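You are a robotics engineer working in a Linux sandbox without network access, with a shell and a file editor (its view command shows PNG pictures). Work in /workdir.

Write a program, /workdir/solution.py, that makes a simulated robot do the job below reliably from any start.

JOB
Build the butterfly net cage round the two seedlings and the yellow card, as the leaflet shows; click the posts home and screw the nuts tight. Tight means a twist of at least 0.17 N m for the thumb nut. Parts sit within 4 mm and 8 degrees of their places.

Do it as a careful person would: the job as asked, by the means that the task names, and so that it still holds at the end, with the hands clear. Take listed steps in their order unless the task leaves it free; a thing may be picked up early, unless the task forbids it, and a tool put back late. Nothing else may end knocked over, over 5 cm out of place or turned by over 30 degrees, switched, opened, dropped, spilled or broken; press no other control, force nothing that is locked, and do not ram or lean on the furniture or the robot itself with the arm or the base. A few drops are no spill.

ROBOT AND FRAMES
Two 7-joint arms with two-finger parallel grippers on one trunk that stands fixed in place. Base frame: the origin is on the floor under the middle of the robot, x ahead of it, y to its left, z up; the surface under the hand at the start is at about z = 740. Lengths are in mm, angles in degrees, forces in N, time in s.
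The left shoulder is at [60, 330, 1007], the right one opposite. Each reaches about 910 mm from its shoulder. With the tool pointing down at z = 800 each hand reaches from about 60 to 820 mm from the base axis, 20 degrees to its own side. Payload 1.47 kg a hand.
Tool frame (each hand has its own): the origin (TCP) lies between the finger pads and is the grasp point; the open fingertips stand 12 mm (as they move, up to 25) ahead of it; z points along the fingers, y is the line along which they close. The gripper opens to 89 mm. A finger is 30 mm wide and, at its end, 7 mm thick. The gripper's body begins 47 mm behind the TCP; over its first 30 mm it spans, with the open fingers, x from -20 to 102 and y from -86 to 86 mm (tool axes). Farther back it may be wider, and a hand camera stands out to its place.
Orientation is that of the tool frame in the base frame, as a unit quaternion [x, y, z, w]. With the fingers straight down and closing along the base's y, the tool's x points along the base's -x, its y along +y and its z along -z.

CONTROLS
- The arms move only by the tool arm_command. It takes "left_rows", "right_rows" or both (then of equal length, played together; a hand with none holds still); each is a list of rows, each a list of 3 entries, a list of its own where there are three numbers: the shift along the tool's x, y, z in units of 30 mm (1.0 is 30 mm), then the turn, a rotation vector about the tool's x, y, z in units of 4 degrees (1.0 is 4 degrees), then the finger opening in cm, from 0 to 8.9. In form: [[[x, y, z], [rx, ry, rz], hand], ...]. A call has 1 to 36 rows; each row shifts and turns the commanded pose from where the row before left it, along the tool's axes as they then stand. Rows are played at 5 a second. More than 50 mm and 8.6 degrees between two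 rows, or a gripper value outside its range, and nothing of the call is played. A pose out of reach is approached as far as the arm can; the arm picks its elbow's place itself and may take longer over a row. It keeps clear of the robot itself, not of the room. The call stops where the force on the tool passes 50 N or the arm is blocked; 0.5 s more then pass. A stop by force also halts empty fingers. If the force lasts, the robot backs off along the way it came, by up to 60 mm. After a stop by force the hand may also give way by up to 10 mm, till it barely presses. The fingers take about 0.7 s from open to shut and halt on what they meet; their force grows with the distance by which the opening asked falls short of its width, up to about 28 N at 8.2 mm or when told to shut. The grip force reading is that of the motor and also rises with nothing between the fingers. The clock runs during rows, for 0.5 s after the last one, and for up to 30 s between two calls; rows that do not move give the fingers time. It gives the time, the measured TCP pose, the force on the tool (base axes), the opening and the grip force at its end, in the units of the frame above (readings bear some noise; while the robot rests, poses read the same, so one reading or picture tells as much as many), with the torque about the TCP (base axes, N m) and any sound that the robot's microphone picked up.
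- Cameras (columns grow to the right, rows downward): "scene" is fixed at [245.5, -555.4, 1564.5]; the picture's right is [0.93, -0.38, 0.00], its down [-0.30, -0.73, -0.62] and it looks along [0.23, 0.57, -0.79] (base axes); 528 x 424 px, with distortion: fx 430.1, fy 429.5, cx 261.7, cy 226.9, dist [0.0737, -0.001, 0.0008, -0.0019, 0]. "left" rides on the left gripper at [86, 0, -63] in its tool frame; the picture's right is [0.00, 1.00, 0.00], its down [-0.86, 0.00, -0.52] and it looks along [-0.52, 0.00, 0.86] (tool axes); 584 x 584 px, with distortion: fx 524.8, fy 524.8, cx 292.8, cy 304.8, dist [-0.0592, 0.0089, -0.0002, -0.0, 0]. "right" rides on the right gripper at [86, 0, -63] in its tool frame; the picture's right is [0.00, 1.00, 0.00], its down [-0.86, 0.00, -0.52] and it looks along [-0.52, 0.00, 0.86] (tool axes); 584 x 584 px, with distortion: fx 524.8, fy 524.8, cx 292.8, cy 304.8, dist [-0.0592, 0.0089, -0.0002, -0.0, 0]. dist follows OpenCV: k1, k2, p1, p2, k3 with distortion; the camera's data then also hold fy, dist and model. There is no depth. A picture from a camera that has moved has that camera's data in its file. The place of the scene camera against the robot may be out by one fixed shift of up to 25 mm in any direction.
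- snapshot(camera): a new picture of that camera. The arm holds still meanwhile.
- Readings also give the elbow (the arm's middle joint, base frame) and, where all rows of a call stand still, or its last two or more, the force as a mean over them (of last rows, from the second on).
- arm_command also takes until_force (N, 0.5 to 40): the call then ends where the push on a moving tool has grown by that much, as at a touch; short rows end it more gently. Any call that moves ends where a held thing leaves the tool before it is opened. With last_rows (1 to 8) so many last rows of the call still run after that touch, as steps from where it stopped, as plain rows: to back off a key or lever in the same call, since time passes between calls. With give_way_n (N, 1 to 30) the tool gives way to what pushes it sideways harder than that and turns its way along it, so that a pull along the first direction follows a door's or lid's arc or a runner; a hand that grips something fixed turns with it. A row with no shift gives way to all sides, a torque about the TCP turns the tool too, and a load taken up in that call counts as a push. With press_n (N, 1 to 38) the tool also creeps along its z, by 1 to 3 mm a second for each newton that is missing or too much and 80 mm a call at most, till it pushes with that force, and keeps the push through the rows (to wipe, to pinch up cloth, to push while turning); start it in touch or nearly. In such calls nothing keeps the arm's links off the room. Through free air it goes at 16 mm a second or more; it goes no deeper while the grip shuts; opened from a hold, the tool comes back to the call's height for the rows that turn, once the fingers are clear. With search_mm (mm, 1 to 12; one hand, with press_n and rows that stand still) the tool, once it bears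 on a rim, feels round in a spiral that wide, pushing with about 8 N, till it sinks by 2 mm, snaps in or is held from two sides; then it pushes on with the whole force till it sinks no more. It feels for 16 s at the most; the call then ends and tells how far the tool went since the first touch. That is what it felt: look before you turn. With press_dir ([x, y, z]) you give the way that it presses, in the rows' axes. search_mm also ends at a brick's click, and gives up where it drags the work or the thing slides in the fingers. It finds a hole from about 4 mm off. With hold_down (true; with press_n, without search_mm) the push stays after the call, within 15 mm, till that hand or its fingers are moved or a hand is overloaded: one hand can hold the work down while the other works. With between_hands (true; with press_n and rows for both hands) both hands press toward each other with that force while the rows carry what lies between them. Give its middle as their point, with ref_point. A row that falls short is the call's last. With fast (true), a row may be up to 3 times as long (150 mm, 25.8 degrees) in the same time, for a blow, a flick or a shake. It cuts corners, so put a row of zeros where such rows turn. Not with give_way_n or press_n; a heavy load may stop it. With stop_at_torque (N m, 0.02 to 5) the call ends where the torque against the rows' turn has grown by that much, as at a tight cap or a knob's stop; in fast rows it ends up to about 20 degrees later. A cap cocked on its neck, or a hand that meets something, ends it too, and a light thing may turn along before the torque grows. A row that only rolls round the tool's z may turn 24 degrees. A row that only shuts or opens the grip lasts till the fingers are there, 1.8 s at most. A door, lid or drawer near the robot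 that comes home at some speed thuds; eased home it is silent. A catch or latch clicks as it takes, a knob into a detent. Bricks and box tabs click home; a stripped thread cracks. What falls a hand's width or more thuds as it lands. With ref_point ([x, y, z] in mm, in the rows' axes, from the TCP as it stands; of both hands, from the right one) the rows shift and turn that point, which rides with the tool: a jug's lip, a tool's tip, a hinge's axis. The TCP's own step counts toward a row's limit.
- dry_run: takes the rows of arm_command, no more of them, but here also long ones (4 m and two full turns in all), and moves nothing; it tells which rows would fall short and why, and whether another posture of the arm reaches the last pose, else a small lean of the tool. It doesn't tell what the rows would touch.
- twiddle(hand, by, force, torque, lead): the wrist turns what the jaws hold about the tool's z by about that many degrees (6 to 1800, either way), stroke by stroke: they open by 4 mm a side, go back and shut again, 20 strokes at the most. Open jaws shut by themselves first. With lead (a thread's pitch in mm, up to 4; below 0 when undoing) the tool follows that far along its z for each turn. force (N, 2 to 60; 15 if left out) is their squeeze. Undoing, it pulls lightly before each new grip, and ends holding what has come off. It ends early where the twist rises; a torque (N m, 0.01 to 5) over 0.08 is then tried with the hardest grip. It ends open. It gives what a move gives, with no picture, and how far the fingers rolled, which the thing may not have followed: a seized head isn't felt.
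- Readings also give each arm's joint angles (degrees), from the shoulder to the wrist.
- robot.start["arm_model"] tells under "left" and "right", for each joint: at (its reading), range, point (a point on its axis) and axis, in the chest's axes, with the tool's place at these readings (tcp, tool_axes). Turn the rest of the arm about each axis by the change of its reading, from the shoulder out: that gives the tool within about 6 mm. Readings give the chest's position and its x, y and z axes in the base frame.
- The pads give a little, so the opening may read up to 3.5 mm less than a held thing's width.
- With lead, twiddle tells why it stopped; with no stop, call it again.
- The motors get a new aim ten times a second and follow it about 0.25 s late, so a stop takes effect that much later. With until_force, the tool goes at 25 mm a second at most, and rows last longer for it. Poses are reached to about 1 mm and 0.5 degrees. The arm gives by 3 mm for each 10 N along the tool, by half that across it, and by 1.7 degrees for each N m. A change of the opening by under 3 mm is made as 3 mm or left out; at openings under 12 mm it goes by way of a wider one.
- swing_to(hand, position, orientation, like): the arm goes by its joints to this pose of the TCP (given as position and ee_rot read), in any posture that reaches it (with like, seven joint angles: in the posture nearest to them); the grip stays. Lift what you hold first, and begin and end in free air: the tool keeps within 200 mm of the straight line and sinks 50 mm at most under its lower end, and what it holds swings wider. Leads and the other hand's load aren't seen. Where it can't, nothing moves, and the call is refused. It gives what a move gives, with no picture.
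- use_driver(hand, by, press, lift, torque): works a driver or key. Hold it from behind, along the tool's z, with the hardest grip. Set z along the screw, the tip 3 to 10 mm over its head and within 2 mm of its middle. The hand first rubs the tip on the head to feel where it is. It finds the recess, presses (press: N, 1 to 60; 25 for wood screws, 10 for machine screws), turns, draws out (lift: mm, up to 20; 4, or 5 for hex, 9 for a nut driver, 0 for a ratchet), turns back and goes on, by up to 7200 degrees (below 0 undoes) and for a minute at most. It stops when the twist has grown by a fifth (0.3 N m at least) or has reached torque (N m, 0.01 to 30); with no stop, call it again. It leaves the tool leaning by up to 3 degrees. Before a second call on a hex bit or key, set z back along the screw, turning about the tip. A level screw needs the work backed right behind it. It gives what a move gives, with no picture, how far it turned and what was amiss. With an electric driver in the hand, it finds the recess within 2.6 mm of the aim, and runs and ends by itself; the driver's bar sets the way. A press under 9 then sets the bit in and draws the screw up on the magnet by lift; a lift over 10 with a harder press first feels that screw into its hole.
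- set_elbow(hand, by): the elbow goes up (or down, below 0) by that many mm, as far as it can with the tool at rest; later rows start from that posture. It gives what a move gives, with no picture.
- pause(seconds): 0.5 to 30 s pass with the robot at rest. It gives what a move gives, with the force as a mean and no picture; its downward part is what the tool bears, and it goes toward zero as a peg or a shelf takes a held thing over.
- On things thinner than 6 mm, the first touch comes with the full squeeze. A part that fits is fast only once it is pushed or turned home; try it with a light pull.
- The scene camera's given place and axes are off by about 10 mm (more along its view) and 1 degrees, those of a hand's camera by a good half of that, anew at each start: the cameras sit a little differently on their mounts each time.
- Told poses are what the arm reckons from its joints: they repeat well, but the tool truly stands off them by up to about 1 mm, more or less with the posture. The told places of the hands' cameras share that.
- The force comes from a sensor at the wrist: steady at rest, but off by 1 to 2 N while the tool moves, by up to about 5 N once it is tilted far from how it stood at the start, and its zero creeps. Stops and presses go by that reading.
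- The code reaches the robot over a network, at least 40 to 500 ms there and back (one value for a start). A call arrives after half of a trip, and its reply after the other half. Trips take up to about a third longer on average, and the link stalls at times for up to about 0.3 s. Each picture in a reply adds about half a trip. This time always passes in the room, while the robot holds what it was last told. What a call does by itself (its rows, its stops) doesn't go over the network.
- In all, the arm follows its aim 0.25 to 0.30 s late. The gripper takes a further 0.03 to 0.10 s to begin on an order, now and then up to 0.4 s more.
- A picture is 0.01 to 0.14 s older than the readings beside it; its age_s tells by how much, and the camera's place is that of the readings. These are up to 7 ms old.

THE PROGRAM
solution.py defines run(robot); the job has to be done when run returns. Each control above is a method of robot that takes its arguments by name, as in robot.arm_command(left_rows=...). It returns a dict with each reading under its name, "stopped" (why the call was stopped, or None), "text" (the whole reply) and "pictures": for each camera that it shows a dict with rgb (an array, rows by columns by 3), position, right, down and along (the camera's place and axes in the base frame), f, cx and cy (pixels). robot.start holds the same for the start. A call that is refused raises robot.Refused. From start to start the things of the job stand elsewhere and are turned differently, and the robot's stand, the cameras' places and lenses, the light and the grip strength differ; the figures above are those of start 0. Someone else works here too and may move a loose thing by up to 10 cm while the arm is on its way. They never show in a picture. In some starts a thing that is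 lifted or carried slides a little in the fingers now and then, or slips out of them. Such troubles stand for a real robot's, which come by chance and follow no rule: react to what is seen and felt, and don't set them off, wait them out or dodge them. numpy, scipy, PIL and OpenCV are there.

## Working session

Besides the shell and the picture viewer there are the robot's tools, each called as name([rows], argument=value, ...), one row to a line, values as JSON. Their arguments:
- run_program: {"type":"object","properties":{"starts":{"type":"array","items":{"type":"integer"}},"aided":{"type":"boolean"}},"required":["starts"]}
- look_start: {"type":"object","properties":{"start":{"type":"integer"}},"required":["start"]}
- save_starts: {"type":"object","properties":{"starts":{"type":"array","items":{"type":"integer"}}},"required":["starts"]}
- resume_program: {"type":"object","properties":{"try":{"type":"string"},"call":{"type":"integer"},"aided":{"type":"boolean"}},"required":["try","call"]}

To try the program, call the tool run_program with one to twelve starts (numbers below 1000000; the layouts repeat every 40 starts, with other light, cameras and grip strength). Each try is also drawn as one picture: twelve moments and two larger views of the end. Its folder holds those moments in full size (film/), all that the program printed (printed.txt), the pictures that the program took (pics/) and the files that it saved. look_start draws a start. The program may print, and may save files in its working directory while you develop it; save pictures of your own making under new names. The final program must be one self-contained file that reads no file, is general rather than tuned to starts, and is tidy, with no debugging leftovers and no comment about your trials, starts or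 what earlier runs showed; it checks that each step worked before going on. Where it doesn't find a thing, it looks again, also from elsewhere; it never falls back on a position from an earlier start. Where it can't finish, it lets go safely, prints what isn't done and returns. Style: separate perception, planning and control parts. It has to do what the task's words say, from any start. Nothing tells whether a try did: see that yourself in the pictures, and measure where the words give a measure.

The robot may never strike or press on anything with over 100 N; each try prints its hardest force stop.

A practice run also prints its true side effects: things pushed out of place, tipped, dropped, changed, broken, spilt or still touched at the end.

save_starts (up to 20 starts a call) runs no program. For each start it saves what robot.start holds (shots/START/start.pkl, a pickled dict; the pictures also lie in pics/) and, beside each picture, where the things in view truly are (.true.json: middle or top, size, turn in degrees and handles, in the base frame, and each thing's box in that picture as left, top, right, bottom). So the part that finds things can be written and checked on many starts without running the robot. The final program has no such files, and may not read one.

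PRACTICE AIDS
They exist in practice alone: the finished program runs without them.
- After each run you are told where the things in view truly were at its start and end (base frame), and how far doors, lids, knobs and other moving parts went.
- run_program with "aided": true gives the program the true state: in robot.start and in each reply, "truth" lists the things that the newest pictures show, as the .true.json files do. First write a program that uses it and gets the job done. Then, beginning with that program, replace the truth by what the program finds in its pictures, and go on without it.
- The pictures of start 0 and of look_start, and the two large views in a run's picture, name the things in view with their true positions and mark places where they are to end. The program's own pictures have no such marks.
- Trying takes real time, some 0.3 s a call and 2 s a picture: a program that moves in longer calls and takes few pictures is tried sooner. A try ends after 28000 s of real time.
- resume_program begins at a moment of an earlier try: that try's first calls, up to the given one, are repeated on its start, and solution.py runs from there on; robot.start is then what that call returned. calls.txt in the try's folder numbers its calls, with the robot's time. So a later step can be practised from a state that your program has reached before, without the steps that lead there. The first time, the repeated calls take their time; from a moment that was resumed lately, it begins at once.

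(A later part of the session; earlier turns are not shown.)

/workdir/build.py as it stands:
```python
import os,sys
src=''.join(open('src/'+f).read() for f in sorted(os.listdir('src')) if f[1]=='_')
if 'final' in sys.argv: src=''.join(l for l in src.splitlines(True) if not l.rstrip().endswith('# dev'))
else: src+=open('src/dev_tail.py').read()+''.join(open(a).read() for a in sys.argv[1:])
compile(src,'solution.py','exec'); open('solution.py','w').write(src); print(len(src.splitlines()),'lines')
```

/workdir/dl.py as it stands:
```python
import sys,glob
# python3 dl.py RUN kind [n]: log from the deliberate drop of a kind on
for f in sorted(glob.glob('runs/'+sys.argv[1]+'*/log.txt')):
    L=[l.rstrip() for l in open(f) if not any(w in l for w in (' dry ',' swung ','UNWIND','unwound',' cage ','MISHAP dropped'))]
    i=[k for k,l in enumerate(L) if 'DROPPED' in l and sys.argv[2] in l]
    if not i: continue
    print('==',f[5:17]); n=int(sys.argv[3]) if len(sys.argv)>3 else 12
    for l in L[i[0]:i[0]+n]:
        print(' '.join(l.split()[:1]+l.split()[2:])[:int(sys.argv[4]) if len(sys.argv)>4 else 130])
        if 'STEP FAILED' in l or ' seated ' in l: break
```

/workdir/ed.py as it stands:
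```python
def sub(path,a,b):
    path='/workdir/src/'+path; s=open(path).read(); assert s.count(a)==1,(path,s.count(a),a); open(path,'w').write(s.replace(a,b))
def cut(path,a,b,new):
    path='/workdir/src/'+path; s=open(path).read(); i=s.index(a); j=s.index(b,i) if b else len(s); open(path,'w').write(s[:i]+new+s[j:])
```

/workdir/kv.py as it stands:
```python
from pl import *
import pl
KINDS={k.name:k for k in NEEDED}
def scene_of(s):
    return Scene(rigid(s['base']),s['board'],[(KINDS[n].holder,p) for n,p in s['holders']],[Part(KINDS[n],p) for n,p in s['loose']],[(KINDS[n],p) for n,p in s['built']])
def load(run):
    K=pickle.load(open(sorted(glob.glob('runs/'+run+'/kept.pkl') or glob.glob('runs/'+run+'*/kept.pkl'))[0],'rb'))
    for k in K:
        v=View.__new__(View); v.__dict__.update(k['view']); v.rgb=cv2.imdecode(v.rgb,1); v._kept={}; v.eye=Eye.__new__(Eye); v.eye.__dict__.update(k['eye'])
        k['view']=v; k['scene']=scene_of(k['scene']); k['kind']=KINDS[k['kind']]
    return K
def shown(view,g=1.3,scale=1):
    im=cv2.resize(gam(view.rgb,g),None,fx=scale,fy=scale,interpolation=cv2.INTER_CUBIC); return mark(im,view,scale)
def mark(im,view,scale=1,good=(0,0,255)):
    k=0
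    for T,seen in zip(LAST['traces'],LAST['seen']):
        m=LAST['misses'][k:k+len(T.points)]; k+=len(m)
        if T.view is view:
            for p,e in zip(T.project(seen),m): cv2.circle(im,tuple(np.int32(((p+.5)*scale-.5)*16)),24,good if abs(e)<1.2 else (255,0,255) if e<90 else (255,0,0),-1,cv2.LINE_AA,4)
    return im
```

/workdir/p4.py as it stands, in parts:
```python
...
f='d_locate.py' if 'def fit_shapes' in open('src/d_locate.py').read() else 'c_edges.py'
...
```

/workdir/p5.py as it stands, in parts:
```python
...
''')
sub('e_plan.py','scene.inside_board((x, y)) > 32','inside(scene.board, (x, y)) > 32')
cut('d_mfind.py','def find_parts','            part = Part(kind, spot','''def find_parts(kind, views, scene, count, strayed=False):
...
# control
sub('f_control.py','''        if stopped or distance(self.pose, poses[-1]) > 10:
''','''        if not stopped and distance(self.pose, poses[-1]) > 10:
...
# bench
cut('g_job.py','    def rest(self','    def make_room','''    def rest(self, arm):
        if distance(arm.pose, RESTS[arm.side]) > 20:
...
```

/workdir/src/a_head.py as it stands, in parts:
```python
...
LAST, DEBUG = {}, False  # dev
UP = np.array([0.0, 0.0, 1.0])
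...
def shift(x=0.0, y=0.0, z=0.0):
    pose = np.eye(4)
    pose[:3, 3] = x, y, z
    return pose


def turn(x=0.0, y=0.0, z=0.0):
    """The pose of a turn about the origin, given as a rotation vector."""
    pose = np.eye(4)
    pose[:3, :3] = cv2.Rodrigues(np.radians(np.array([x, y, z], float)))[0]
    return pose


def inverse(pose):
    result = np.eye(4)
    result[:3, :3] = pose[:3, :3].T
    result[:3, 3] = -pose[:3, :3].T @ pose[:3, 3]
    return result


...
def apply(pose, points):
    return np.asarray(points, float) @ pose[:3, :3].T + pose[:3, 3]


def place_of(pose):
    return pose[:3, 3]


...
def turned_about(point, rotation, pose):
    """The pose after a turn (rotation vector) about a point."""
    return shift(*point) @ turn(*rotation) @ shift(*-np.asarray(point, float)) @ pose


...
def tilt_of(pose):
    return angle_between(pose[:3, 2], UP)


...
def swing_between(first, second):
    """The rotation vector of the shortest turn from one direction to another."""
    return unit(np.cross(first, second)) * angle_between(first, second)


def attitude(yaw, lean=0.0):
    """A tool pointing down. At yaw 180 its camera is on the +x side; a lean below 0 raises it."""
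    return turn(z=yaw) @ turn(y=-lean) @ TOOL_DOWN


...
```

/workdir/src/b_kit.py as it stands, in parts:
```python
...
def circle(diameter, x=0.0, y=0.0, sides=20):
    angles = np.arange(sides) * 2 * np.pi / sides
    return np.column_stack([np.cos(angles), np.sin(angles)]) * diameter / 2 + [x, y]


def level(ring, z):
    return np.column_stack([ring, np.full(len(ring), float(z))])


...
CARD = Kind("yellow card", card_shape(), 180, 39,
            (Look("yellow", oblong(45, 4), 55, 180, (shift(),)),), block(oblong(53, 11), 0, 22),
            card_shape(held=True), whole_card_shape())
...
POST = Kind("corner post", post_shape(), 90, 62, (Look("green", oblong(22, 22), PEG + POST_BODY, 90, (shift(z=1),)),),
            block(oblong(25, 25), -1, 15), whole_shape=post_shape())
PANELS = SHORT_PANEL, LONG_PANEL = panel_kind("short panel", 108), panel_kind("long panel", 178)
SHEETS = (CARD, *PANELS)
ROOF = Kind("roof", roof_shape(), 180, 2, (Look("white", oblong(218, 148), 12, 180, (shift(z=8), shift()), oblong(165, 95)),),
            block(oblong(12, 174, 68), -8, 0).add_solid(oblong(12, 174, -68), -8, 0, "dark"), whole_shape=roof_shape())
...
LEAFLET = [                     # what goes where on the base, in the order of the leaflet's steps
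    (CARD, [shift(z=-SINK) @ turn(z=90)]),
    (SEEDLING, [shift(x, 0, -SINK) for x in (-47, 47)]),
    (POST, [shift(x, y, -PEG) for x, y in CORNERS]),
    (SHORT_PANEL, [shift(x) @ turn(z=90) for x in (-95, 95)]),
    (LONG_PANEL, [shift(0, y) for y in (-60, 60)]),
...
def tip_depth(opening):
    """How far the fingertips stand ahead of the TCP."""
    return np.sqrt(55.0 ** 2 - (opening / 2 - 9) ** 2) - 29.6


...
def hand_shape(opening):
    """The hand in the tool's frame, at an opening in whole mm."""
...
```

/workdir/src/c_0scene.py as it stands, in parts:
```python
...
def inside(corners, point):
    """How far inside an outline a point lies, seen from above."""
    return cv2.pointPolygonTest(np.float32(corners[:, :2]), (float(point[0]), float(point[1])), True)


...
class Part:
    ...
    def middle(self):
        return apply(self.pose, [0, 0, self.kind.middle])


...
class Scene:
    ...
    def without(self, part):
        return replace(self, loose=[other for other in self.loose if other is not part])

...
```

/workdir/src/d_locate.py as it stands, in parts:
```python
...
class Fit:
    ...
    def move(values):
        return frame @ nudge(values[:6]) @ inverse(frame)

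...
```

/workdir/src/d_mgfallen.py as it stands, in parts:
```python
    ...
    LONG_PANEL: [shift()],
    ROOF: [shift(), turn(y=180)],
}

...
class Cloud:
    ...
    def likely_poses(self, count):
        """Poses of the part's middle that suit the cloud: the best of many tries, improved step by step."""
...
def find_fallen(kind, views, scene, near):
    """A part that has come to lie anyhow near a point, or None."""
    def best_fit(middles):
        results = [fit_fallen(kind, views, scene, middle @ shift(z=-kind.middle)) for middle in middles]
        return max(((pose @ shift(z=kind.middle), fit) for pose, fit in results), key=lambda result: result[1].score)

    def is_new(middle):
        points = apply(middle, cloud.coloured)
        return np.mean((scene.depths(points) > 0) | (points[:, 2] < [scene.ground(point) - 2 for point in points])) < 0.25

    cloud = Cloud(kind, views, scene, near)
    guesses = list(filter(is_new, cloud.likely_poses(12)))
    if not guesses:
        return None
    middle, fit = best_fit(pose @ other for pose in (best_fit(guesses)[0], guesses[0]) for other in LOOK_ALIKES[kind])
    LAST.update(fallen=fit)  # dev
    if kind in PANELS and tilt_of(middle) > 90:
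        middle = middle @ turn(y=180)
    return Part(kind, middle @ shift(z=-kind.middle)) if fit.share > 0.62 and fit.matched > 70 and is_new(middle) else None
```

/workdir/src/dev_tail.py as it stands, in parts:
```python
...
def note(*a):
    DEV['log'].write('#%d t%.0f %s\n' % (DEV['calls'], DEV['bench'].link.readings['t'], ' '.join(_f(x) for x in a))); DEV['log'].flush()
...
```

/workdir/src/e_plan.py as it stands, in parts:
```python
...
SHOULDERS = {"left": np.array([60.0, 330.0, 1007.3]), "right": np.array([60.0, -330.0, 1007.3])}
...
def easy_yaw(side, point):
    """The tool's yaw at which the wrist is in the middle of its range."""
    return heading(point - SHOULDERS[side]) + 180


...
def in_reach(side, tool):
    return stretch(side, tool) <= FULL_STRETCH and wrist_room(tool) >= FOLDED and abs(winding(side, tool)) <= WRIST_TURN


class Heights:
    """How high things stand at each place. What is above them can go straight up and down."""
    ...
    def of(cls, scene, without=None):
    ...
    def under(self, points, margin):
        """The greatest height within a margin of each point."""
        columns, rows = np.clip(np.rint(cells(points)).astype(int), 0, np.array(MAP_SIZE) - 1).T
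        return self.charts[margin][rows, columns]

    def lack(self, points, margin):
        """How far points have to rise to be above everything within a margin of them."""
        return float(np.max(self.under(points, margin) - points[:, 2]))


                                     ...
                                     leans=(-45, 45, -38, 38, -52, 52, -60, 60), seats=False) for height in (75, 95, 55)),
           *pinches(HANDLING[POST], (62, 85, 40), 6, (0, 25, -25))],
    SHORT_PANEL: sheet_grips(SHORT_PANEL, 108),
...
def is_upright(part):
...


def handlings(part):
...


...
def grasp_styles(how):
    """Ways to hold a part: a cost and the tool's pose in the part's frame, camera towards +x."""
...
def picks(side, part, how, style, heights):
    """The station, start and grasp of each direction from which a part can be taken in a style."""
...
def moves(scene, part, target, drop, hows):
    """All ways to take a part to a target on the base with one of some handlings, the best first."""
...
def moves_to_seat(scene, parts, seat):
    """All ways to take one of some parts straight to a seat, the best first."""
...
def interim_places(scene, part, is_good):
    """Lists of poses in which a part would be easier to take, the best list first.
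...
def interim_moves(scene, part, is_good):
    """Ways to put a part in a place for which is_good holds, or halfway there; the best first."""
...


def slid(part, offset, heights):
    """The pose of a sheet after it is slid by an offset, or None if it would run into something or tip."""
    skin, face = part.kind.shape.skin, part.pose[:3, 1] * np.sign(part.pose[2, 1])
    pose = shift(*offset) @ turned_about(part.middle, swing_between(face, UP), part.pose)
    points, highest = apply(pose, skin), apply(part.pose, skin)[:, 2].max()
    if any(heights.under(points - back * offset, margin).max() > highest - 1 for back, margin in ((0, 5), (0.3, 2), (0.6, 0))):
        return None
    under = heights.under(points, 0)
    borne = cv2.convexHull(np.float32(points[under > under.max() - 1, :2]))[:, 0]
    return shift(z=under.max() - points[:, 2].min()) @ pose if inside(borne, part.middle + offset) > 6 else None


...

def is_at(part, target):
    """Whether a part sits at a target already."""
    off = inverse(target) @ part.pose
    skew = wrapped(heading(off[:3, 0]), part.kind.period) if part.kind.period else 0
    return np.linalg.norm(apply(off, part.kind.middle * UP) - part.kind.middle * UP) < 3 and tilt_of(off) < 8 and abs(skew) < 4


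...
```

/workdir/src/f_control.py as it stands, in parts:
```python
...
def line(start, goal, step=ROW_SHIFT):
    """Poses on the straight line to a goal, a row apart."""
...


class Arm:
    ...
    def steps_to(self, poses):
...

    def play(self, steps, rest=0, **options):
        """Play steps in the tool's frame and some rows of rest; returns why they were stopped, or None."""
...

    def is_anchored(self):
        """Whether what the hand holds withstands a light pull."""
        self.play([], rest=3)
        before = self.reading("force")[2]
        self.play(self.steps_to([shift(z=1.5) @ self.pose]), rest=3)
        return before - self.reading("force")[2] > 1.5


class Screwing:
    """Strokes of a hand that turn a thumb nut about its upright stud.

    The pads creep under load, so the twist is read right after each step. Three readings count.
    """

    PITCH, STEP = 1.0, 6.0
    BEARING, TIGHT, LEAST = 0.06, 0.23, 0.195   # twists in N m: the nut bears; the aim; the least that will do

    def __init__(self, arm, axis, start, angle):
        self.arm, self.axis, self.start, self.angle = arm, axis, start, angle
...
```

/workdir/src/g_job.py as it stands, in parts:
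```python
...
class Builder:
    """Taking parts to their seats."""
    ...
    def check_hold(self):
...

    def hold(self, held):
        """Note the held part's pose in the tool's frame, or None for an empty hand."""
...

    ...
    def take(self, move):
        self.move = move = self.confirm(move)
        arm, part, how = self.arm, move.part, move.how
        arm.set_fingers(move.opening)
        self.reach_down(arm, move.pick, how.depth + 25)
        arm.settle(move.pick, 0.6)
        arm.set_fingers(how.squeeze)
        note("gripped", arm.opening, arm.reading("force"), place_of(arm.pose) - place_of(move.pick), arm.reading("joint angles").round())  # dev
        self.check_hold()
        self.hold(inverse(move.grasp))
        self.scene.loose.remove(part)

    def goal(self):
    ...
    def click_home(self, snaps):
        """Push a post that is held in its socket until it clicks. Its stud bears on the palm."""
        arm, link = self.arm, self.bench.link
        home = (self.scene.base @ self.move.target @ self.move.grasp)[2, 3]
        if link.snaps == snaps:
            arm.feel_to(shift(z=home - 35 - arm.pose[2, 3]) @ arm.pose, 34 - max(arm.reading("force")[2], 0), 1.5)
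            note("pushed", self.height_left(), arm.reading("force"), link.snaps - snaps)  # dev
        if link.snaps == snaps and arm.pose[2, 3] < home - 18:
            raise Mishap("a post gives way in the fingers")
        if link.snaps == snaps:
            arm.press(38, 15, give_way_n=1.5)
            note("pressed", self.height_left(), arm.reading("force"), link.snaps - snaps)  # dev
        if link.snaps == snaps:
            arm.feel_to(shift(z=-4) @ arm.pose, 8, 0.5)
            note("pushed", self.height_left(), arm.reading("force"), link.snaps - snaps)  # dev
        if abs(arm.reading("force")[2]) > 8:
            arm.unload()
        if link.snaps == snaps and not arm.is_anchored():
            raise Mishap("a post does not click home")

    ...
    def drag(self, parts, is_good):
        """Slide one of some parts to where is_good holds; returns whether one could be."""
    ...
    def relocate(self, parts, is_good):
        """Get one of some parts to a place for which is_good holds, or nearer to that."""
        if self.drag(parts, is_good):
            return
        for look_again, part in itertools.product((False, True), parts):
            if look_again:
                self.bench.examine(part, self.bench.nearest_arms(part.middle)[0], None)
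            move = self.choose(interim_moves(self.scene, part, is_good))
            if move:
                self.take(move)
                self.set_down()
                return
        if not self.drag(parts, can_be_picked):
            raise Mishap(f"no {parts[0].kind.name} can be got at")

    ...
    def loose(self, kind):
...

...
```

View /workdir/v/m.png

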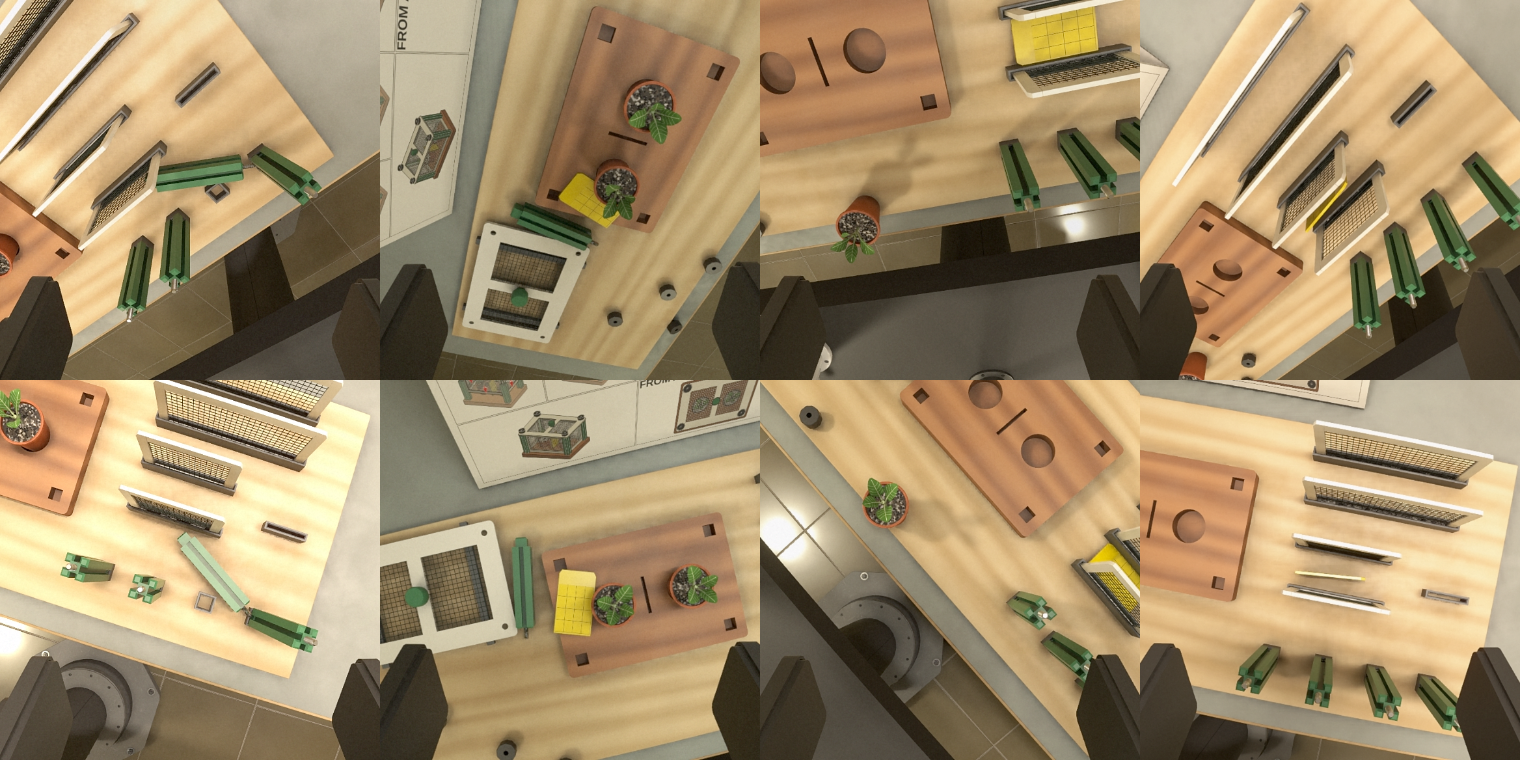

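```bash
cd /workdir; python3 - <<'E'
from ed import *
# roof: never upside down
sub('d_mgfallen.py','''    ROOF: [shift(), turn(y=180)],
''','''    ROOF: [shift()],
''')
sub('d_mgfallen.py','''    guesses = list(filter(is_new, cloud.likely_poses(12)))
''','''    guesses = [pose @ turn(y=180 * (kind in (*PANELS, ROOF) and tilt_of(pose) > 90))
               for pose in cloud.likely_poses(12) if is_new(pose)]
''')
# the click has to be heard
sub('g_job.py','if link.snaps == snaps and not arm.is_anchored():','if link.snaps == snaps:')
cut('f_control.py','\n    def is_anchored(self):','\n\nclass Screwing','')
# scooping
sub('g_job.py','''        self.check_hold()
        self.hold(inverse(move.grasp))
        self.scene.loose.remove(part)
''','''        if how.scoop:
            self.lift_sheet()
        self.check_hold()
        self.hold(inverse(move.grasp))
        self.scene.loose.remove(part)

    def lift_sheet(self):
        """Raise a scooped sheet by its edge, so that it swings into line with the fingers."""
        arm, skin = self.arm, self.move.part.kind.shape.skin
        lowest = apply(arm.pose @ inverse(self.move.grasp), skin)[:, 2].min()
        rise = apply(self.move.part.pose, skin)[:, 2].min() - lowest + 5
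        arm.play(arm.steps_to(line(arm.pose, shift(z=rise) @ arm.pose, 5.0)), rest=2)
        note("scooped", rise, arm.opening)  # dev
''')
E
python3 build.py; cat pl.py | head -20; python3 - <<'E'
from kv import *
import time
K=load('051_start252'); k=[k for k in K if k['call']<=569][-1]; s=k['scene']; print(k['call'],k['tag'])
part=[p for p in s.loose if p.kind is POST and not is_upright(p)][0]
H=Heights.of(s,part)
for how in handlings(part):
    L=[(round(f.cost,1),side) for side in SHOULDERS for _,st in grasp_styles(how) for f,_,_ in picks(side,part,how,st,H)]
    print(how.height,how.leans,len(L),sorted(L)[:3])
seat=LEAFLET[2][1][0]
t=time.time()
for places in interim_places(s,part,lambda sc,p: moves_to_seat(sc,[p],seat)):
    places=list(places); print(len(places),[len(moves(s,part,inverse(s.base)@pl_,1,handlings(part))) for pl_ in places[:6]],time.time()-t)
E
```

```text
2531 lines
import pickle,glob,sys
src=''.join(open('src/'+f).read() for f in sorted(__import__('os').listdir('src')) if f[1]=='_')
DEBUG=False
exec(compile(src,'built','exec'))
from dd import *
np.set_printoptions(precision=2,suppress=True,linewidth=200)
def views(d):
    eyes={}
    for v in d['views']:
        if v['hand'] not in eyes: eyes[v['hand']]=Eye(v['pic'],v['tool'])
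    out=[]
    for v in d['views']:
        w=View(v['pic'],eyes[v['hand']],v['tool'][:3,3],v['opening']); w.tag=v['tag']; w.hand=v['hand']; out.append(w)
    return out
def draw(view,traces,miss=None,scale=2,crop=None,g=1.3):
    im=cv2.resize(gam(view.rgb,g),None,fx=scale,fy=scale,interpolation=cv2.INTER_CUBIC)
    for t in traces:
        m=np.abs(np.sum((t.found-t.pixels)*t.across,1))+99*(t.strength<EDGE_SLOPE)
        for p,e in zip(t.pixels,m): cv2.circle(im,tuple(np.int32(((p+.5)*scale-.5)*16)),int(16*1.2),(0,255,255) if e<1 else (255,0,255),-1,cv2.LINE_AA,4)
    if crop:
558 seated
111.5 (0, -8, -15, -22, 8, 15) 0 []
75 (-45, 45, -38, 38, -52, 52, -60, 60) 0 []
95 (-45, 45, -38, 38, -52, 52, -60, 60) 0 []
55 (-45, 45, -38, 38, -52, 52, -60, 60) 0 []
62 (-90, 90) 0 []
62 (-65, 115) 0 []
62 (-115, 65) 0 []
85 (-90, 90) 0 []
85 (-65, 115) 0 []
85 (-115, 65) 0 []
40 (-90, 90) 0 []
40 (-65, 115) 0 []
40 (-115, 65) 0 []
9 [0, 0, 0, 0, 0, 0] 1.456343650817871
8 [0, 0, 0, 0, 0, 0] 2.8620669841766357
8 [0, 0, 0, 0, 0, 0] 4.316420555114746
```

```bash
cd /workdir; cat > t54.py <<'E'
from kv import *
K=load(sys.argv[1]); k=[k for k in K if k['call']<=int(sys.argv[2])][-1]; s=k['scene']
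part=[p for p in s.loose if p.kind is POST and not is_upright(p)][0]
print(part.pose, s.board_height)
H=Heights.of(s,part); out=[]
for how in handlings(part):
  for _,st in grasp_styles(how):
    for yaw in (0,90,180,270):
        tool=part.pose@turn(z=yaw)@st
        if tool[2,2]<-0.25:
            pts=apply(tool,hand_shape(30).skin); d=H.under(pts,0)-pts[:,2]; i=d.argmax()
            out.append((round(d.max(),1),how.height,yaw,[in_reach(x,tool) for x in SHOULDERS],hand_shape(30).skin[i].round(),pts[i].round(),tool[2,:3].round(2)))
for o in sorted(out,key=lambda o:o[0])[:7]: print(*o)
E
python3 t54.py 051_start252 569; python3 t54.py 051_start258 560
```

```text
[[   0.85    0.02   -0.52  546.5 ]
 [  -0.53    0.03   -0.85 -167.9 ]
 [  -0.01    1.      0.03  760.35]
 [   0.      0.      0.      1.  ]] 750.130175592132
0.0 55 270 [np.False_, np.False_] [16. 22.  9.] [ 493. -214.  766.] [-0.47  0.01 -0.88]
0.0 55 90 [np.False_, np.True_] [-16. -22.   9.] [ 493. -214.  766.] [ 0.47 -0.01 -0.88]
0.8 55 270 [np.False_, np.False_] [16. 22. 12.] [ 493. -213.  765.] [-0.47  0.01 -0.88]
0.8 55 90 [np.False_, np.True_] [-16. -22.  12.] [ 493. -213.  765.] [ 0.47 -0.01 -0.88]
0.9 62 270 [np.False_, np.False_] [16. 22. 15.] [ 493. -213.  765.] [-0.39  0.01 -0.92]
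0.9 62 90 [np.False_, np.True_] [-16. -22.  15.] [ 493. -213.  765.] [ 0.39 -0.01 -0.92]
1.7 55 270 [np.False_, np.False_] [16. 22.  9.] [ 492. -214.  764.] [-0.59  0.01 -0.81]Traceback (most recent call last):
  File "/workdir/t54.py", line 3, in <module>
    part=[p for p in s.loose if p.kind is POST and not is_upright(p)][0]
         ~~~~~~~~~~~~~~~~~~~~~~~~~~~~~~~~~~~~~~~~~~~~~~~~~~~~~~~~~~~~^^^
IndexError: list index out of range
```

```bash
cd /workdir; python3 - <<'E'
from ed import *
cut('e_plan.py','def slid(part','def is_at','''def upper_face(part):
    """The one of a part's axes that points most nearly up."""
    axis = part.pose[:3, np.argmax(abs(part.pose[2, :3]))]
    return axis * np.sign(axis[2])


def slid(part, offset, heights):
    """The pose of a part after it is slid by an offset, or None if it would run into something or tip."""
    skin = part.kind.shape.skin
    pose = shift(*offset) @ turned_about(part.middle, swing_between(upper_face(part), UP), part.pose)
    points, levels = apply(pose, skin), apply(part.pose, skin)[:, 2]
    step = levels.max() - 1 if part.kind in SHEETS else levels.min() + 3        # the most that it gets over
    if any(heights.under(points - back * offset, margin).max() > step for back, margin in ((0, 5), (0.3, 0), (0.6, 0))):
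        return None
    under = heights.under(points, 0)
    borne = cv2.convexHull(np.float32(points[under > under.max() - 1, :2]))[:, 0]
    return shift(z=under.max() - points[:, 2].min()) @ pose if inside(borne, part.middle + offset) > 6 else None


def drags(scene, part, is_good):
    """Ways to slide a lying part with shut fingers until is_good holds: the arm, its first pose and the offset."""
    face = upper_face(part)
    thickness = np.ptp(apply(part.pose, part.kind.shape.skin) @ face)
    if face[2] < 0.8 or thickness > 26 or part.kind is ROOF:
        return
    heights, hand = Heights.of(scene, part), hand_shape(0).skin
    for offset in (offset for length in (25, 40, 60, 85, 110) for offset in level(circle(2 * length, sides=24), 0)):
        end = slid(part, offset, heights)
        if end is None or not is_good(scene.without(part), Part(part.kind, end)):
            continue
        rise = max(0, apply(end, part.kind.middle * UP)[2] - part.middle[2])
        for lean, by, side in itertools.product((0, -20, 20, -40), (0, -45, 45, -90, 90), SHOULDERS):
            tool = attitude(easy_yaw(side, part.middle) + by, lean)
            tip = apply(tool, [13 * np.sign(lean), 0, tip_depth(0)])
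            tool = shift(*(part.middle + thickness / 2 * UP - tip)) @ tool
            way = [tool, *(shift(*(offset * k + rise * UP)) @ tool for k in (0.33, 0.67, 1))]
            if all(in_reach(side, pose) and heights.lack(apply(pose, hand), 5) < -1 for pose in way):
                yield side, tool, offset
                break


''')
sub('e_plan.py','''level(circle(2 * length, sides=24), 0)):''','''level(circle(2 * length, sides=16), 0)):''')
sub('e_plan.py','(62, 85, 40), 6, (0, 25, -25))]','(62, 85, 40, 100, 25), 6, (0, 25, -25))]')
sub('g_job.py','''        if self.drag(parts, is_good):
            return
''','''        if parts[0].kind in SHEETS and self.drag(parts, is_good):
            return
''')
E
python3 build.py; cat > t55.py <<'E'
from kv import *
import time
for run,call,kind,find in (('051_start252',569,POST,0),('051_start258',640,POST,0)):
    K=load(run); k=[k for k in K if k['call']<=call and any(p.kind is kind and not is_upright(p) for p in k['scene'].loose)][-1]; s=k['scene']
    part=[p for p in s.loose if p.kind is kind and not is_upright(p)][0]; t=time.time(); seat=LEAFLET[2][1][0]
    m=next(iter(interim_moves(s,part,lambda sc,p: moves_to_seat(sc,[p],seat))),None)
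    print(run,k['call'],part.middle,m and (m.cost,m.how.height,tilt_of(m.target)),time.time()-t)
    d=next(drags(s,part,can_be_picked),None); print('  drag',d and (d[0],d[2]),time.time()-t)
K=load('051_start257'); 
for run,call in (('051_start252',849),('051_start253',889),('051_start254',1765),('051_start255',1517),('051_start256',1349),('051_start257',839),('051_start258',962)):
    R=[k for k in load(run) if k['tag']=='round' and k['call']==call]; s=R[0]['scene']; t=time.time()
    p=find_fallen(ROOF,[k['view'] for k in R],s,place_of(R[0]['held'])); f=LAST.get('fallen')
    print(run,p and (p.middle,round(tilt_of(p.pose))),round(f.share,2),f.matched,end=' ')
    if p: s.loose.append(p); M=moves_to_seat(s,[p],LEAFLET[5][1][0]); print(len(M),M and M[0].cost,round(time.time()-t))
    else: print()
E
python3 t55.py
```

```text
2540 lines
051_start252 558 [ 513.97 -220.63  762.49] None 5.789090871810913
  drag None 5.816877603530884
051_start258 623 [556.61 276.87 761.45] None 5.208133935928345
  drag None 5.2281599044799805
051_start252 (array([674.08, 306.25, 761.87]), 5) 0.98 1229.2137319328947 202 0.013756031760755062 4
051_start253 (array([666.53,  59.  , 839.57]), 47) 0.8 824.5989772941293 0 [] 4
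051_start254 (array([532.83, 159.55, 877.05]), 10) 0.96 1155.716508784138 484 0.000565557422595321 5
051_start255 (array([519.81, 312.96, 763.63]), 6) 0.97 1006.0368193565504 222 0.0215205715666751 4
051_start256 (array([524.2 ,  90.45, 882.3 ]), 7) 0.97 1190.5906166951156 504 0.0017008462023380948 5
051_start257 (array([620.53, 220.06, 760.26]), 0) 0.98 1225.2532115182498 240 0.018808579689883274 4
051_start258 (array([555.44, 342.69, 766.8 ]), 7) 0.98 1096.1342954189336 240 0.019216363591524163 4
```

```bash
cd /workdir; cat > t56.py <<'E'
from kv import *
for run,call in (('051_start252',569),('051_start258',640)):
    K=load(run); k=[k for k in K if k['call']<=call and any(p.kind is POST and not is_upright(p) for p in k['scene'].loose)][-1]; s=k['scene']
    part=[p for p in s.loose if p.kind is POST and not is_upright(p)][0]; H=Heights.of(s,part)
    pts=apply(part.pose,POST.shape.skin); print(np.ptp(pts@upper_face(part)),pts[:,2].min(),pts[:,2].max(),H.under(pts,0).max(),H.under(pts,5).max())
    for L in (40,60,85,110):
        print(L,[int(max(H.under(pts+o*(1-b),m).max() for b,m in ((0,5),(.3,0),(.6,0)))) for o in level(circle(2*L,sides=16),0)])
    for how in handlings(part):
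        L=[(round(f.cost,1),side) for side in SHOULDERS for _,st in grasp_styles(how) for f,_,_ in picks(side,part,how,st,H)]
        if L: print(how.height,how.leans,sorted(L)[:2])
E
python3 t56.py
```

```text
22.000000000000114 749.6855946560784 775.2554380248956 766.1302 766.1302
40 [849, 849, 849, 849, 766, 766, 766, 766, 766, 766, 766, 766, 766, 849, 849, 849]
60 [849, 849, 849, 849, 766, 766, 766, 766, 766, 766, 766, 766, 766, 849, 849, 849]
85 [849, 849, 849, 849, 766, 766, 766, 766, 766, 766, 766, 766, 766, 849, 849, 849]
110 [849, 849, 849, 849, 766, 766, 766, 766, 766, 766, 766, 766, 766, 849, 849, 849]
22.000000000000114 750.0569161931039 772.8411170257145 770.9666 770.9666
40 [770, 761, 761, 761, 761, 761, 761, 761, 770, 867, 883, 883, 883, 883, 867, 770]
60 [761, 761, 761, 761, 761, 761, 761, 761, 770, 867, 883, 883, 883, 883, 883, 770]
85 [999, 999, 761, 761, 761, 761, 761, 761, 770, 867, 883, 883, 883, 883, 883, 999]
110 [999, 999, 761, 782, 782, 761, 761, 761, 770, 883, 883, 883, 883, 883, 883, 999]
```

```bash
cd /workdir; python3 - <<'E'
from ed import *
sub('e_plan.py','''    step = levels.max() - 1 if part.kind in SHEETS else levels.min() + 3        # the most that it gets over
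    if any(heights.under(points - back * offset, margin).max() > step for back, margin in ((0, 5), (0.3, 0), (0.6, 0))):
        return None
''','''    if (heights.under(points, 5).max() > (levels.max() - 1 if part.kind in SHEETS else levels.min() + 3)
            or any(heights.under(points - back * offset, 0).max() > levels.max() - 1 for back in (0.3, 0.6))):
        return None
''')
E
python3 build.py; python3 t55.py 2>&1 | head -4
cat > x_cfg.py <<'E'

SEED, COLLECT = 5, False
KINDS_TO_DROP = [((CARD,), 1)]
_build = Builder.build
def build(self):
    for kind in _build(self):
        yield kind
        return
Builder.build = build
_run3 = run
def run(robot):
    _run3(robot)
    raise SystemError('end of the drop test')
E
python3 build.py x_data.py x_cfg.py
```

```text
2540 lines
051_start252 558 [ 513.97 -220.63  762.49] None 6.034951448440552
  drag ('left', array([ -0., -85.,   0.])) 6.1363959312438965
051_start258 623 [556.61 276.87 761.45] None 5.595344066619873
  drag ('left', array([-110.,    0.,    0.])) 5.6551690101623535
2598 lines
```

run_program(starts=[253,255,256,258], aided=true)

```text
start 253: the program crashed; ended at 590 s after 301 calls; force stops 0; side effects: none; picture: runs/052_start253/film.png
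truly, at the start (base frame, mm): yellow pest card middle [539.0, -435.0, 789.0], turned -90.0 degrees; cauliflower seedling middle [480.0, 109.0, 794.0], turned -80.0 degrees; cauliflower seedling middle [407.0, 228.0, 794.0], turned -126.0 degrees; long net panel middle [679.0, -340.0, 799.0], turned -90.0 degrees; long net panel middle [624.0, -340.0, 799.0], turned -90.0 degrees; short net panel middle [569.0, -305.0, 799.0], turned -90.0 degrees; short net panel middle [514.0, -305.0, 799.0], turned -90.0 degrees; net roof middle [629.0, 205.0, 771.0], turned -90.0 degrees; corner post middle [429.0, -240.0, 814.0], turned -90.0 degrees; corner post middle [429.0, -305.0, 814.0], turned -90.0 degrees; corner post middle [429.0, -370.0, 814.0], turned -90.0 degrees; corner post middle [429.0, -435.0, 814.0], turned -90.0 degrees; thumb nut middle [359.0, -44.0, 750.0], turned -9.0 degrees; thumb nut middle [411.0, 333.0, 757.0], turned -83.0 degrees; thumb nut middle [480.0, 374.0, 750.0], turned 0.0 degrees; thumb nut middle [360.0, 67.0, 751.0], turned -42.0 degrees
truly, at the end (base frame, mm): yellow pest card middle [669.0, 3.0, 751.0], turned -4.0 degrees; cauliflower seedling middle [480.0, 109.0, 794.0], turned -80.0 degrees; cauliflower seedling middle [407.0, 228.0, 794.0], turned -126.0 degrees; long net panel middle [679.0, -340.0, 799.0], turned -90.0 degrees; long net panel middle [624.0, -340.0, 799.0], turned -90.0 degrees; short net panel middle [569.0, -305.0, 799.0], turned -90.0 degrees; short net panel middle [514.0, -305.0, 799.0], turned -90.0 degrees; net roof middle [629.0, 205.0, 771.0], turned -90.0 degrees; corner post middle [429.0, -240.0, 814.0], turned -90.0 degrees; corner post middle [429.0, -305.0, 814.0], turned -90.0 degrees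; corner post middle [429.0, -370.0, 814.0], turned -90.0 degrees; corner post middle [429.0, -435.0, 814.0], turned -90.0 degrees; thumb nut middle [359.0, -44.0, 750.0], turned -9.0 degrees; thumb nut middle [411.0, 333.0, 757.0], turned -83.0 degrees; thumb nut middle [360.0, 67.0, 751.0], turned -42.0 degrees
Trying again: dropped on purpose.
Trying again: the hand met something on its way to a part.
Trying again: the hand met something on its way to a part.
Giving up: a step does not succeed.
Not done: 1 x yellow card, 2 x seedling, 4 x corner post, 2 x short panel, 2 x long panel, 1 x roof, 4 x thumb nut.
Traceback (most recent call last):
  File "solution.py", line 2598, in run
    raise SystemError('end of the drop test')
SystemError: end of the drop test

start 255: the program crashed; ended at 568 s after 325 calls; force stops 0; side effects: none; picture: runs/052_start255/film.png
truly, at the start (base frame, mm): yellow pest card middle [439.0, -285.0, 789.0], turned -90.0 degrees; cauliflower seedling middle [389.0, 270.0, 794.0], turned -90.0 degrees; cauliflower seedling middle [332.0, 107.0, 794.0], turned -141.0 degrees; long net panel middle [579.0, -190.0, 799.0], turned -90.0 degrees; long net panel middle [524.0, -190.0, 799.0], turned -90.0 degrees; short net panel middle [469.0, -155.0, 799.0], turned -90.0 degrees; short net panel middle [414.0, -155.0, 799.0], turned -90.0 degrees; net roof middle [529.0, 355.0, 771.0], turned -90.0 degrees; corner post middle [329.0, -90.0, 814.0], turned -90.0 degrees; corner post middle [329.0, -155.0, 814.0], turned -90.0 degrees; corner post middle [329.0, -220.0, 814.0], turned -90.0 degrees; corner post middle [329.0, -285.0, 814.0], turned -90.0 degrees; thumb nut middle [293.0, -4.0, 757.0], turned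 146.0 degrees; thumb nut middle [258.0, 216.0, 750.0], turned 106.0 degrees; thumb nut middle [283.0, 390.0, 757.0], turned -13.0 degrees; thumb nut middle [316.0, 476.0, 757.0], turned 40.0 degrees
truly, at the end (base frame, mm): yellow pest card middle [463.0, 81.0, 794.0], turned 0.0 degrees; cauliflower seedling middle [389.0, 270.0, 794.0], turned -90.0 degrees; cauliflower seedling middle [332.0, 107.0, 794.0], turned -141.0 degrees; long net panel middle [579.0, -190.0, 799.0], turned -90.0 degrees; long net panel middle [524.0, -190.0, 799.0], turned -90.0 degrees; short net panel middle [414.0, -155.0, 799.0], turned -90.0 degrees; net roof middle [529.0, 355.0, 771.0], turned -90.0 degrees; corner post middle [329.0, -90.0, 814.0], turned -90.0 degrees; corner post middle [329.0, -155.0, 814.0], turned -90.0 degrees; corner post middle [329.0, -220.0, 814.0], turned -90.0 degrees; corner post middle [329.0, -285.0, 814.0], turned -90.0 degrees; thumb nut middle [293.0, -4.0, 757.0], turned 146.0 degrees; thumb nut middle [258.0, 216.0, 750.0], turned 106.0 degrees; thumb nut middle [283.0, 390.0, 757.0], turned -13.0 degrees; thumb nut middle [316.0, 476.0, 757.0], turned 40.0 degrees
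Trying again: dropped on purpose.
Planning again: a yellow card has to be taken in another way.
Planning again: a yellow card has to be taken in another way.
Not done: 2 x seedling, 4 x corner post, 2 x short panel, 2 x long panel, 1 x roof, 4 x thumb nut.
Traceback (most recent call last):
  File "solution.py", line 2598, in run
    raise SystemError('end of the drop test')
SystemError: end of the drop test

start 256: the program crashed; ended at 375 s after 222 calls; force stops 0; side effects: none; picture: runs/052_start256/film.png
truly, at the start (base frame, mm): yellow pest card middle [489.0, -335.0, 789.0], turned -90.0 degrees; cauliflower seedling middle [444.0, 190.0, 794.0], turned 171.0 degrees; cauliflower seedling middle [360.0, 22.0, 794.0], turned -48.0 degrees; long net panel middle [629.0, -240.0, 799.0], turned -90.0 degrees; long net panel middle [574.0, -240.0, 799.0], turned -90.0 degrees; short net panel middle [519.0, -205.0, 799.0], turned -90.0 degrees; short net panel middle [464.0, -205.0, 799.0], turned -90.0 degrees; net roof middle [579.0, 305.0, 771.0], turned -90.0 degrees; corner post middle [379.0, -140.0, 814.0], turned -90.0 degrees; corner post middle [379.0, -205.0, 814.0], turned -90.0 degrees; corner post middle [379.0, -270.0, 814.0], turned -90.0 degrees; corner post middle [379.0, -335.0, 814.0], turned -90.0 degrees; thumb nut middle [370.0, -55.0, 757.0], turned -177.0 degrees; thumb nut middle [470.0, 423.0, 757.0], turned -79.0 degrees; thumb nut middle [306.0, 280.0, 752.0], turned -91.0 degrees; thumb nut middle [412.0, 372.0, 757.0], turned 12.0 degrees
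truly, at the end (base frame, mm): yellow pest card middle [515.0, 31.0, 794.0], turned 0.0 degrees; cauliflower seedling middle [444.0, 190.0, 794.0], turned 171.0 degrees; cauliflower seedling middle [360.0, 22.0, 794.0], turned -48.0 degrees; long net panel middle [629.0, -240.0, 799.0], turned -90.0 degrees; long net panel middle [574.0, -240.0, 799.0], turned -90.0 degrees; short net panel middle [519.0, -205.0, 799.0], turned -90.0 degrees; short net panel middle [464.0, -205.0, 799.0], turned -90.0 degrees; net roof middle [579.0, 305.0, 771.0], turned -90.0 degrees; corner post middle [379.0, -140.0, 814.0], turned -90.0 degrees; corner post middle [379.0, -205.0, 814.0], turned -90.0 degrees; corner post middle [379.0, -270.0, 814.0], turned -90.0 degrees; corner post middle [379.0, -335.0, 814.0], turned -90.0 degrees; thumb nut middle [370.0, -55.0, 757.0], turned -177.0 degrees; thumb nut middle [470.0, 423.0, 757.0], turned -79.0 degrees; thumb nut middle [306.0, 280.0, 752.0], turned -91.0 degrees; thumb nut middle [412.0, 372.0, 757.0], turned 12.0 degrees
Trying again: dropped on purpose.
Not done: 2 x seedling, 4 x corner post, 2 x short panel, 2 x long panel, 1 x roof, 4 x thumb nut.
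Traceback (most recent call last):
  File "solution.py", line 2598, in run
    raise SystemError('end of the drop test')
SystemError: end of the drop test

start 258: the program crashed; ended at 506 s after 173 calls; force stops 0; side effects: none; picture: runs/052_start258/film.png
truly, at the start (base frame, mm): yellow pest card middle [489.0, -235.0, 789.0], turned -90.0 degrees; cauliflower seedling middle [439.0, 320.0, 794.0], turned -90.0 degrees; cauliflower seedling middle [461.0, 512.0, 794.0], turned 92.0 degrees; long net panel middle [629.0, -140.0, 799.0], turned -90.0 degrees; long net panel middle [574.0, -140.0, 799.0], turned -90.0 degrees; short net panel middle [519.0, -105.0, 799.0], turned -90.0 degrees; short net panel middle [464.0, -105.0, 799.0], turned -90.0 degrees; net roof middle [579.0, 405.0, 771.0], turned -90.0 degrees; corner post middle [379.0, -40.0, 814.0], turned -90.0 degrees; corner post middle [379.0, -105.0, 814.0], turned -90.0 degrees; corner post middle [379.0, -170.0, 814.0], turned -90.0 degrees; corner post middle [379.0, -235.0, 814.0], turned -90.0 degrees; thumb nut middle [322.0, 279.0, 757.0], turned -88.0 degrees; thumb nut middle [418.0, 427.0, 757.0], turned -169.0 degrees; thumb nut middle [309.0, 427.0, 750.0], turned 89.0 degrees; thumb nut middle [362.0, 347.0, 757.0], turned 59.0 degrees
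truly, at the end (base frame, mm): yellow pest card middle [491.0, -91.0, 757.0], turned 180.0 degrees; cauliflower seedling middle [439.0, 320.0, 794.0], turned -90.0 degrees; cauliflower seedling middle [461.0, 512.0, 794.0], turned 92.0 degrees; long net panel middle [629.0, -140.0, 799.0], turned -90.0 degrees; long net panel middle [574.0, -140.0, 799.0], turned -90.0 degrees; short net panel middle [519.0, -105.0, 799.0], turned -90.0 degrees; short net panel middle [464.0, -105.0, 799.0], turned -90.0 degrees; net roof middle [579.0, 405.0, 771.0], turned -90.0 degrees; corner post middle [379.0, -40.0, 814.0], turned -90.0 degrees; corner post middle [379.0, -105.0, 814.0], turned -90.0 degrees; corner post middle [379.0, -170.0, 814.0], turned -90.0 degrees; corner post middle [379.0, -235.0, 814.0], turned -90.0 degrees; thumb nut middle [322.0, 279.0, 757.0], turned -88.0 degrees; thumb nut middle [418.0, 427.0, 757.0], turned -169.0 degrees; thumb nut middle [309.0, 427.0, 750.0], turned 89.0 degrees; thumb nut middle [362.0, 347.0, 757.0], turned 59.0 degrees
Trying again: dropped on purpose.
Trying again: no yellow card can be got at.
Trying again: no yellow card can be got at.
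Trying again: no yellow card can be got at.
Giving up: a step does not succeed.
Not done: 1 x yellow card, 2 x seedling, 4 x corner post, 2 x short panel, 2 x long panel, 1 x roof, 4 x thumb nut.
Traceback (most recent call last):
  File "solution.py", line 2598, in run
    raise SystemError('end of the drop test')
SystemError: end of the drop test
```

```bash
cd /workdir && ls && wc -l src/* && python3 dl.py 052_start253 card 40
```

```text
build.py
cal_all.py
cals.pkl
dd.py
dev.py
dl.py
dm.py
ed.py
f.py
fallen.pkl
kv.py
lib0.py
lib1.py
mkres.py
mont.py
o.txt
o1.txt
o2.txt
p1.py
p2.py
p3.py
p4.py
p5.py
pics
pl.py
reach.py
runs
seg.py
shots
sm.py
sol_049.py
solution.py
src
src_bak1
src_bak2
src_bak3
src_bak4
src_bak5
src_bak6
start0
t1.py
t10.py
t11.py
t12.py
t13.py
t14.py
t15.py
t16.py
t17.py
t18.py
t19.py
t2.py
t20.py
t21.py
t22.py
t23.py
t24.py
t25.py
t26.py
t27.py
t28.py
t29.py
t3.py
t30.py
t31.py
t32.py
t33.py
t34.py
t35.py
t36.py
t37.py
t38.py
t39.py
t4.py
t40.py
t41.py
t42.py
t43.py
t44.py
t45.py
t46.py
t47.py
t48.py
t49.py
t5.py
t50.py
t51.py
t52.py
t53.py
t54.py
t55.py
t56.py
t6.py
t7.py
t8.py
t9.py
tab.py
tab2.py
ts.py
v
v.png
x1.py
x_b1.py
x_b2.py
x_cfg.py
x_data.py
x_drop.py
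x_e1.py
x_e2.py
x_hook.py
x_near.py
x_shallow.py
x_tw.py
x_tw2.py
   108 src/a_head.py
   314 src/b_kit.py
    98 src/c_0scene.py
   236 src/c_edges.py
    64 src/d_locate.py
   166 src/d_mfind.py
   105 src/d_mgfallen.py
    55 src/d_nheld.py
    60 src/dev_collect.py
    32 src/dev_tail.py
   470 src/e_plan.py
   227 src/f_control.py
   665 src/g_job.py
  2600 total
== 052_start253
#111 DROPPED yellow card 0.90 [550.8 -70.3 820.1]
#133 looked round [550.8 -70.3 787.9] 4 [0.94 0.86/287]
#133 found yellow card [592.1 -58.8 769.3] 89
#135 drag left [40. 0. 0.] 143.84 [ 0. -0. 0.]
#141 dragged [40.3 -0.7 0. ] [-1.2 0.3 5.6]
#163 looked round [632.1 -58.8 787.9] 4 [1.00 0.99/312]
#163 found yellow card [629.6 -58.9 769.1] 92
#166 drag left [ 0. 25. 0.] 145.67 [ 0. -0. 0.]
#172 dragged [ 0.2 24.2 0.1] [ 0.3 -0.9 2. ]
#194 looked round [629.6 -33.9 787.9] 4 [1.00 0.99/312]
#194 found yellow card [630.1 -36.7 768.8] 92
#196 drag left [ 0. 25. 0.] 147.25 [ 0. -0. 0.]
#202 dragged [-0.8 23.6 0.8] [-0.5 -1. 3. ]
#224 looked round [630.1 -11.7 787.9] 4 [1.00 0.99/312]
#224 found yellow card [630.2 -14.4 768.8] 91
#226 drag left [ 0. 25. 0.] 148.87 [ 0. -0. 0.]
#232 dragged [-0.3 25.2 0.7] [-0.4 -0.4 5.6]
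#257 looked round [630.2 10.6 787.9] 4 [1.00 0.99/315]
#257 found yellow card [630.4 9.1 770.2] 91
#258 take yellow card left 13.30 [638. 54.6 784.7] -177.01 [-45.1 -1.1 0. ] 78.00 13 45 3 0.00
#268 examined twice yellow card [0.91 0.79/137] [-0.3 0.2 -1.6] 89.45
#274 MISHAP the hand met something on its way to a part
#278 take yellow card right 11.00 [667.7 25. 785.2] -142.94 [-36.2 -28.6 0. ] 74.00 13 45 3 0.00
#288 examined twice yellow card [0.89 0.75/132] [ 7.6 -4.7 -0.4] 89.73
#299 MISHAP the hand met something on its way to a part
```

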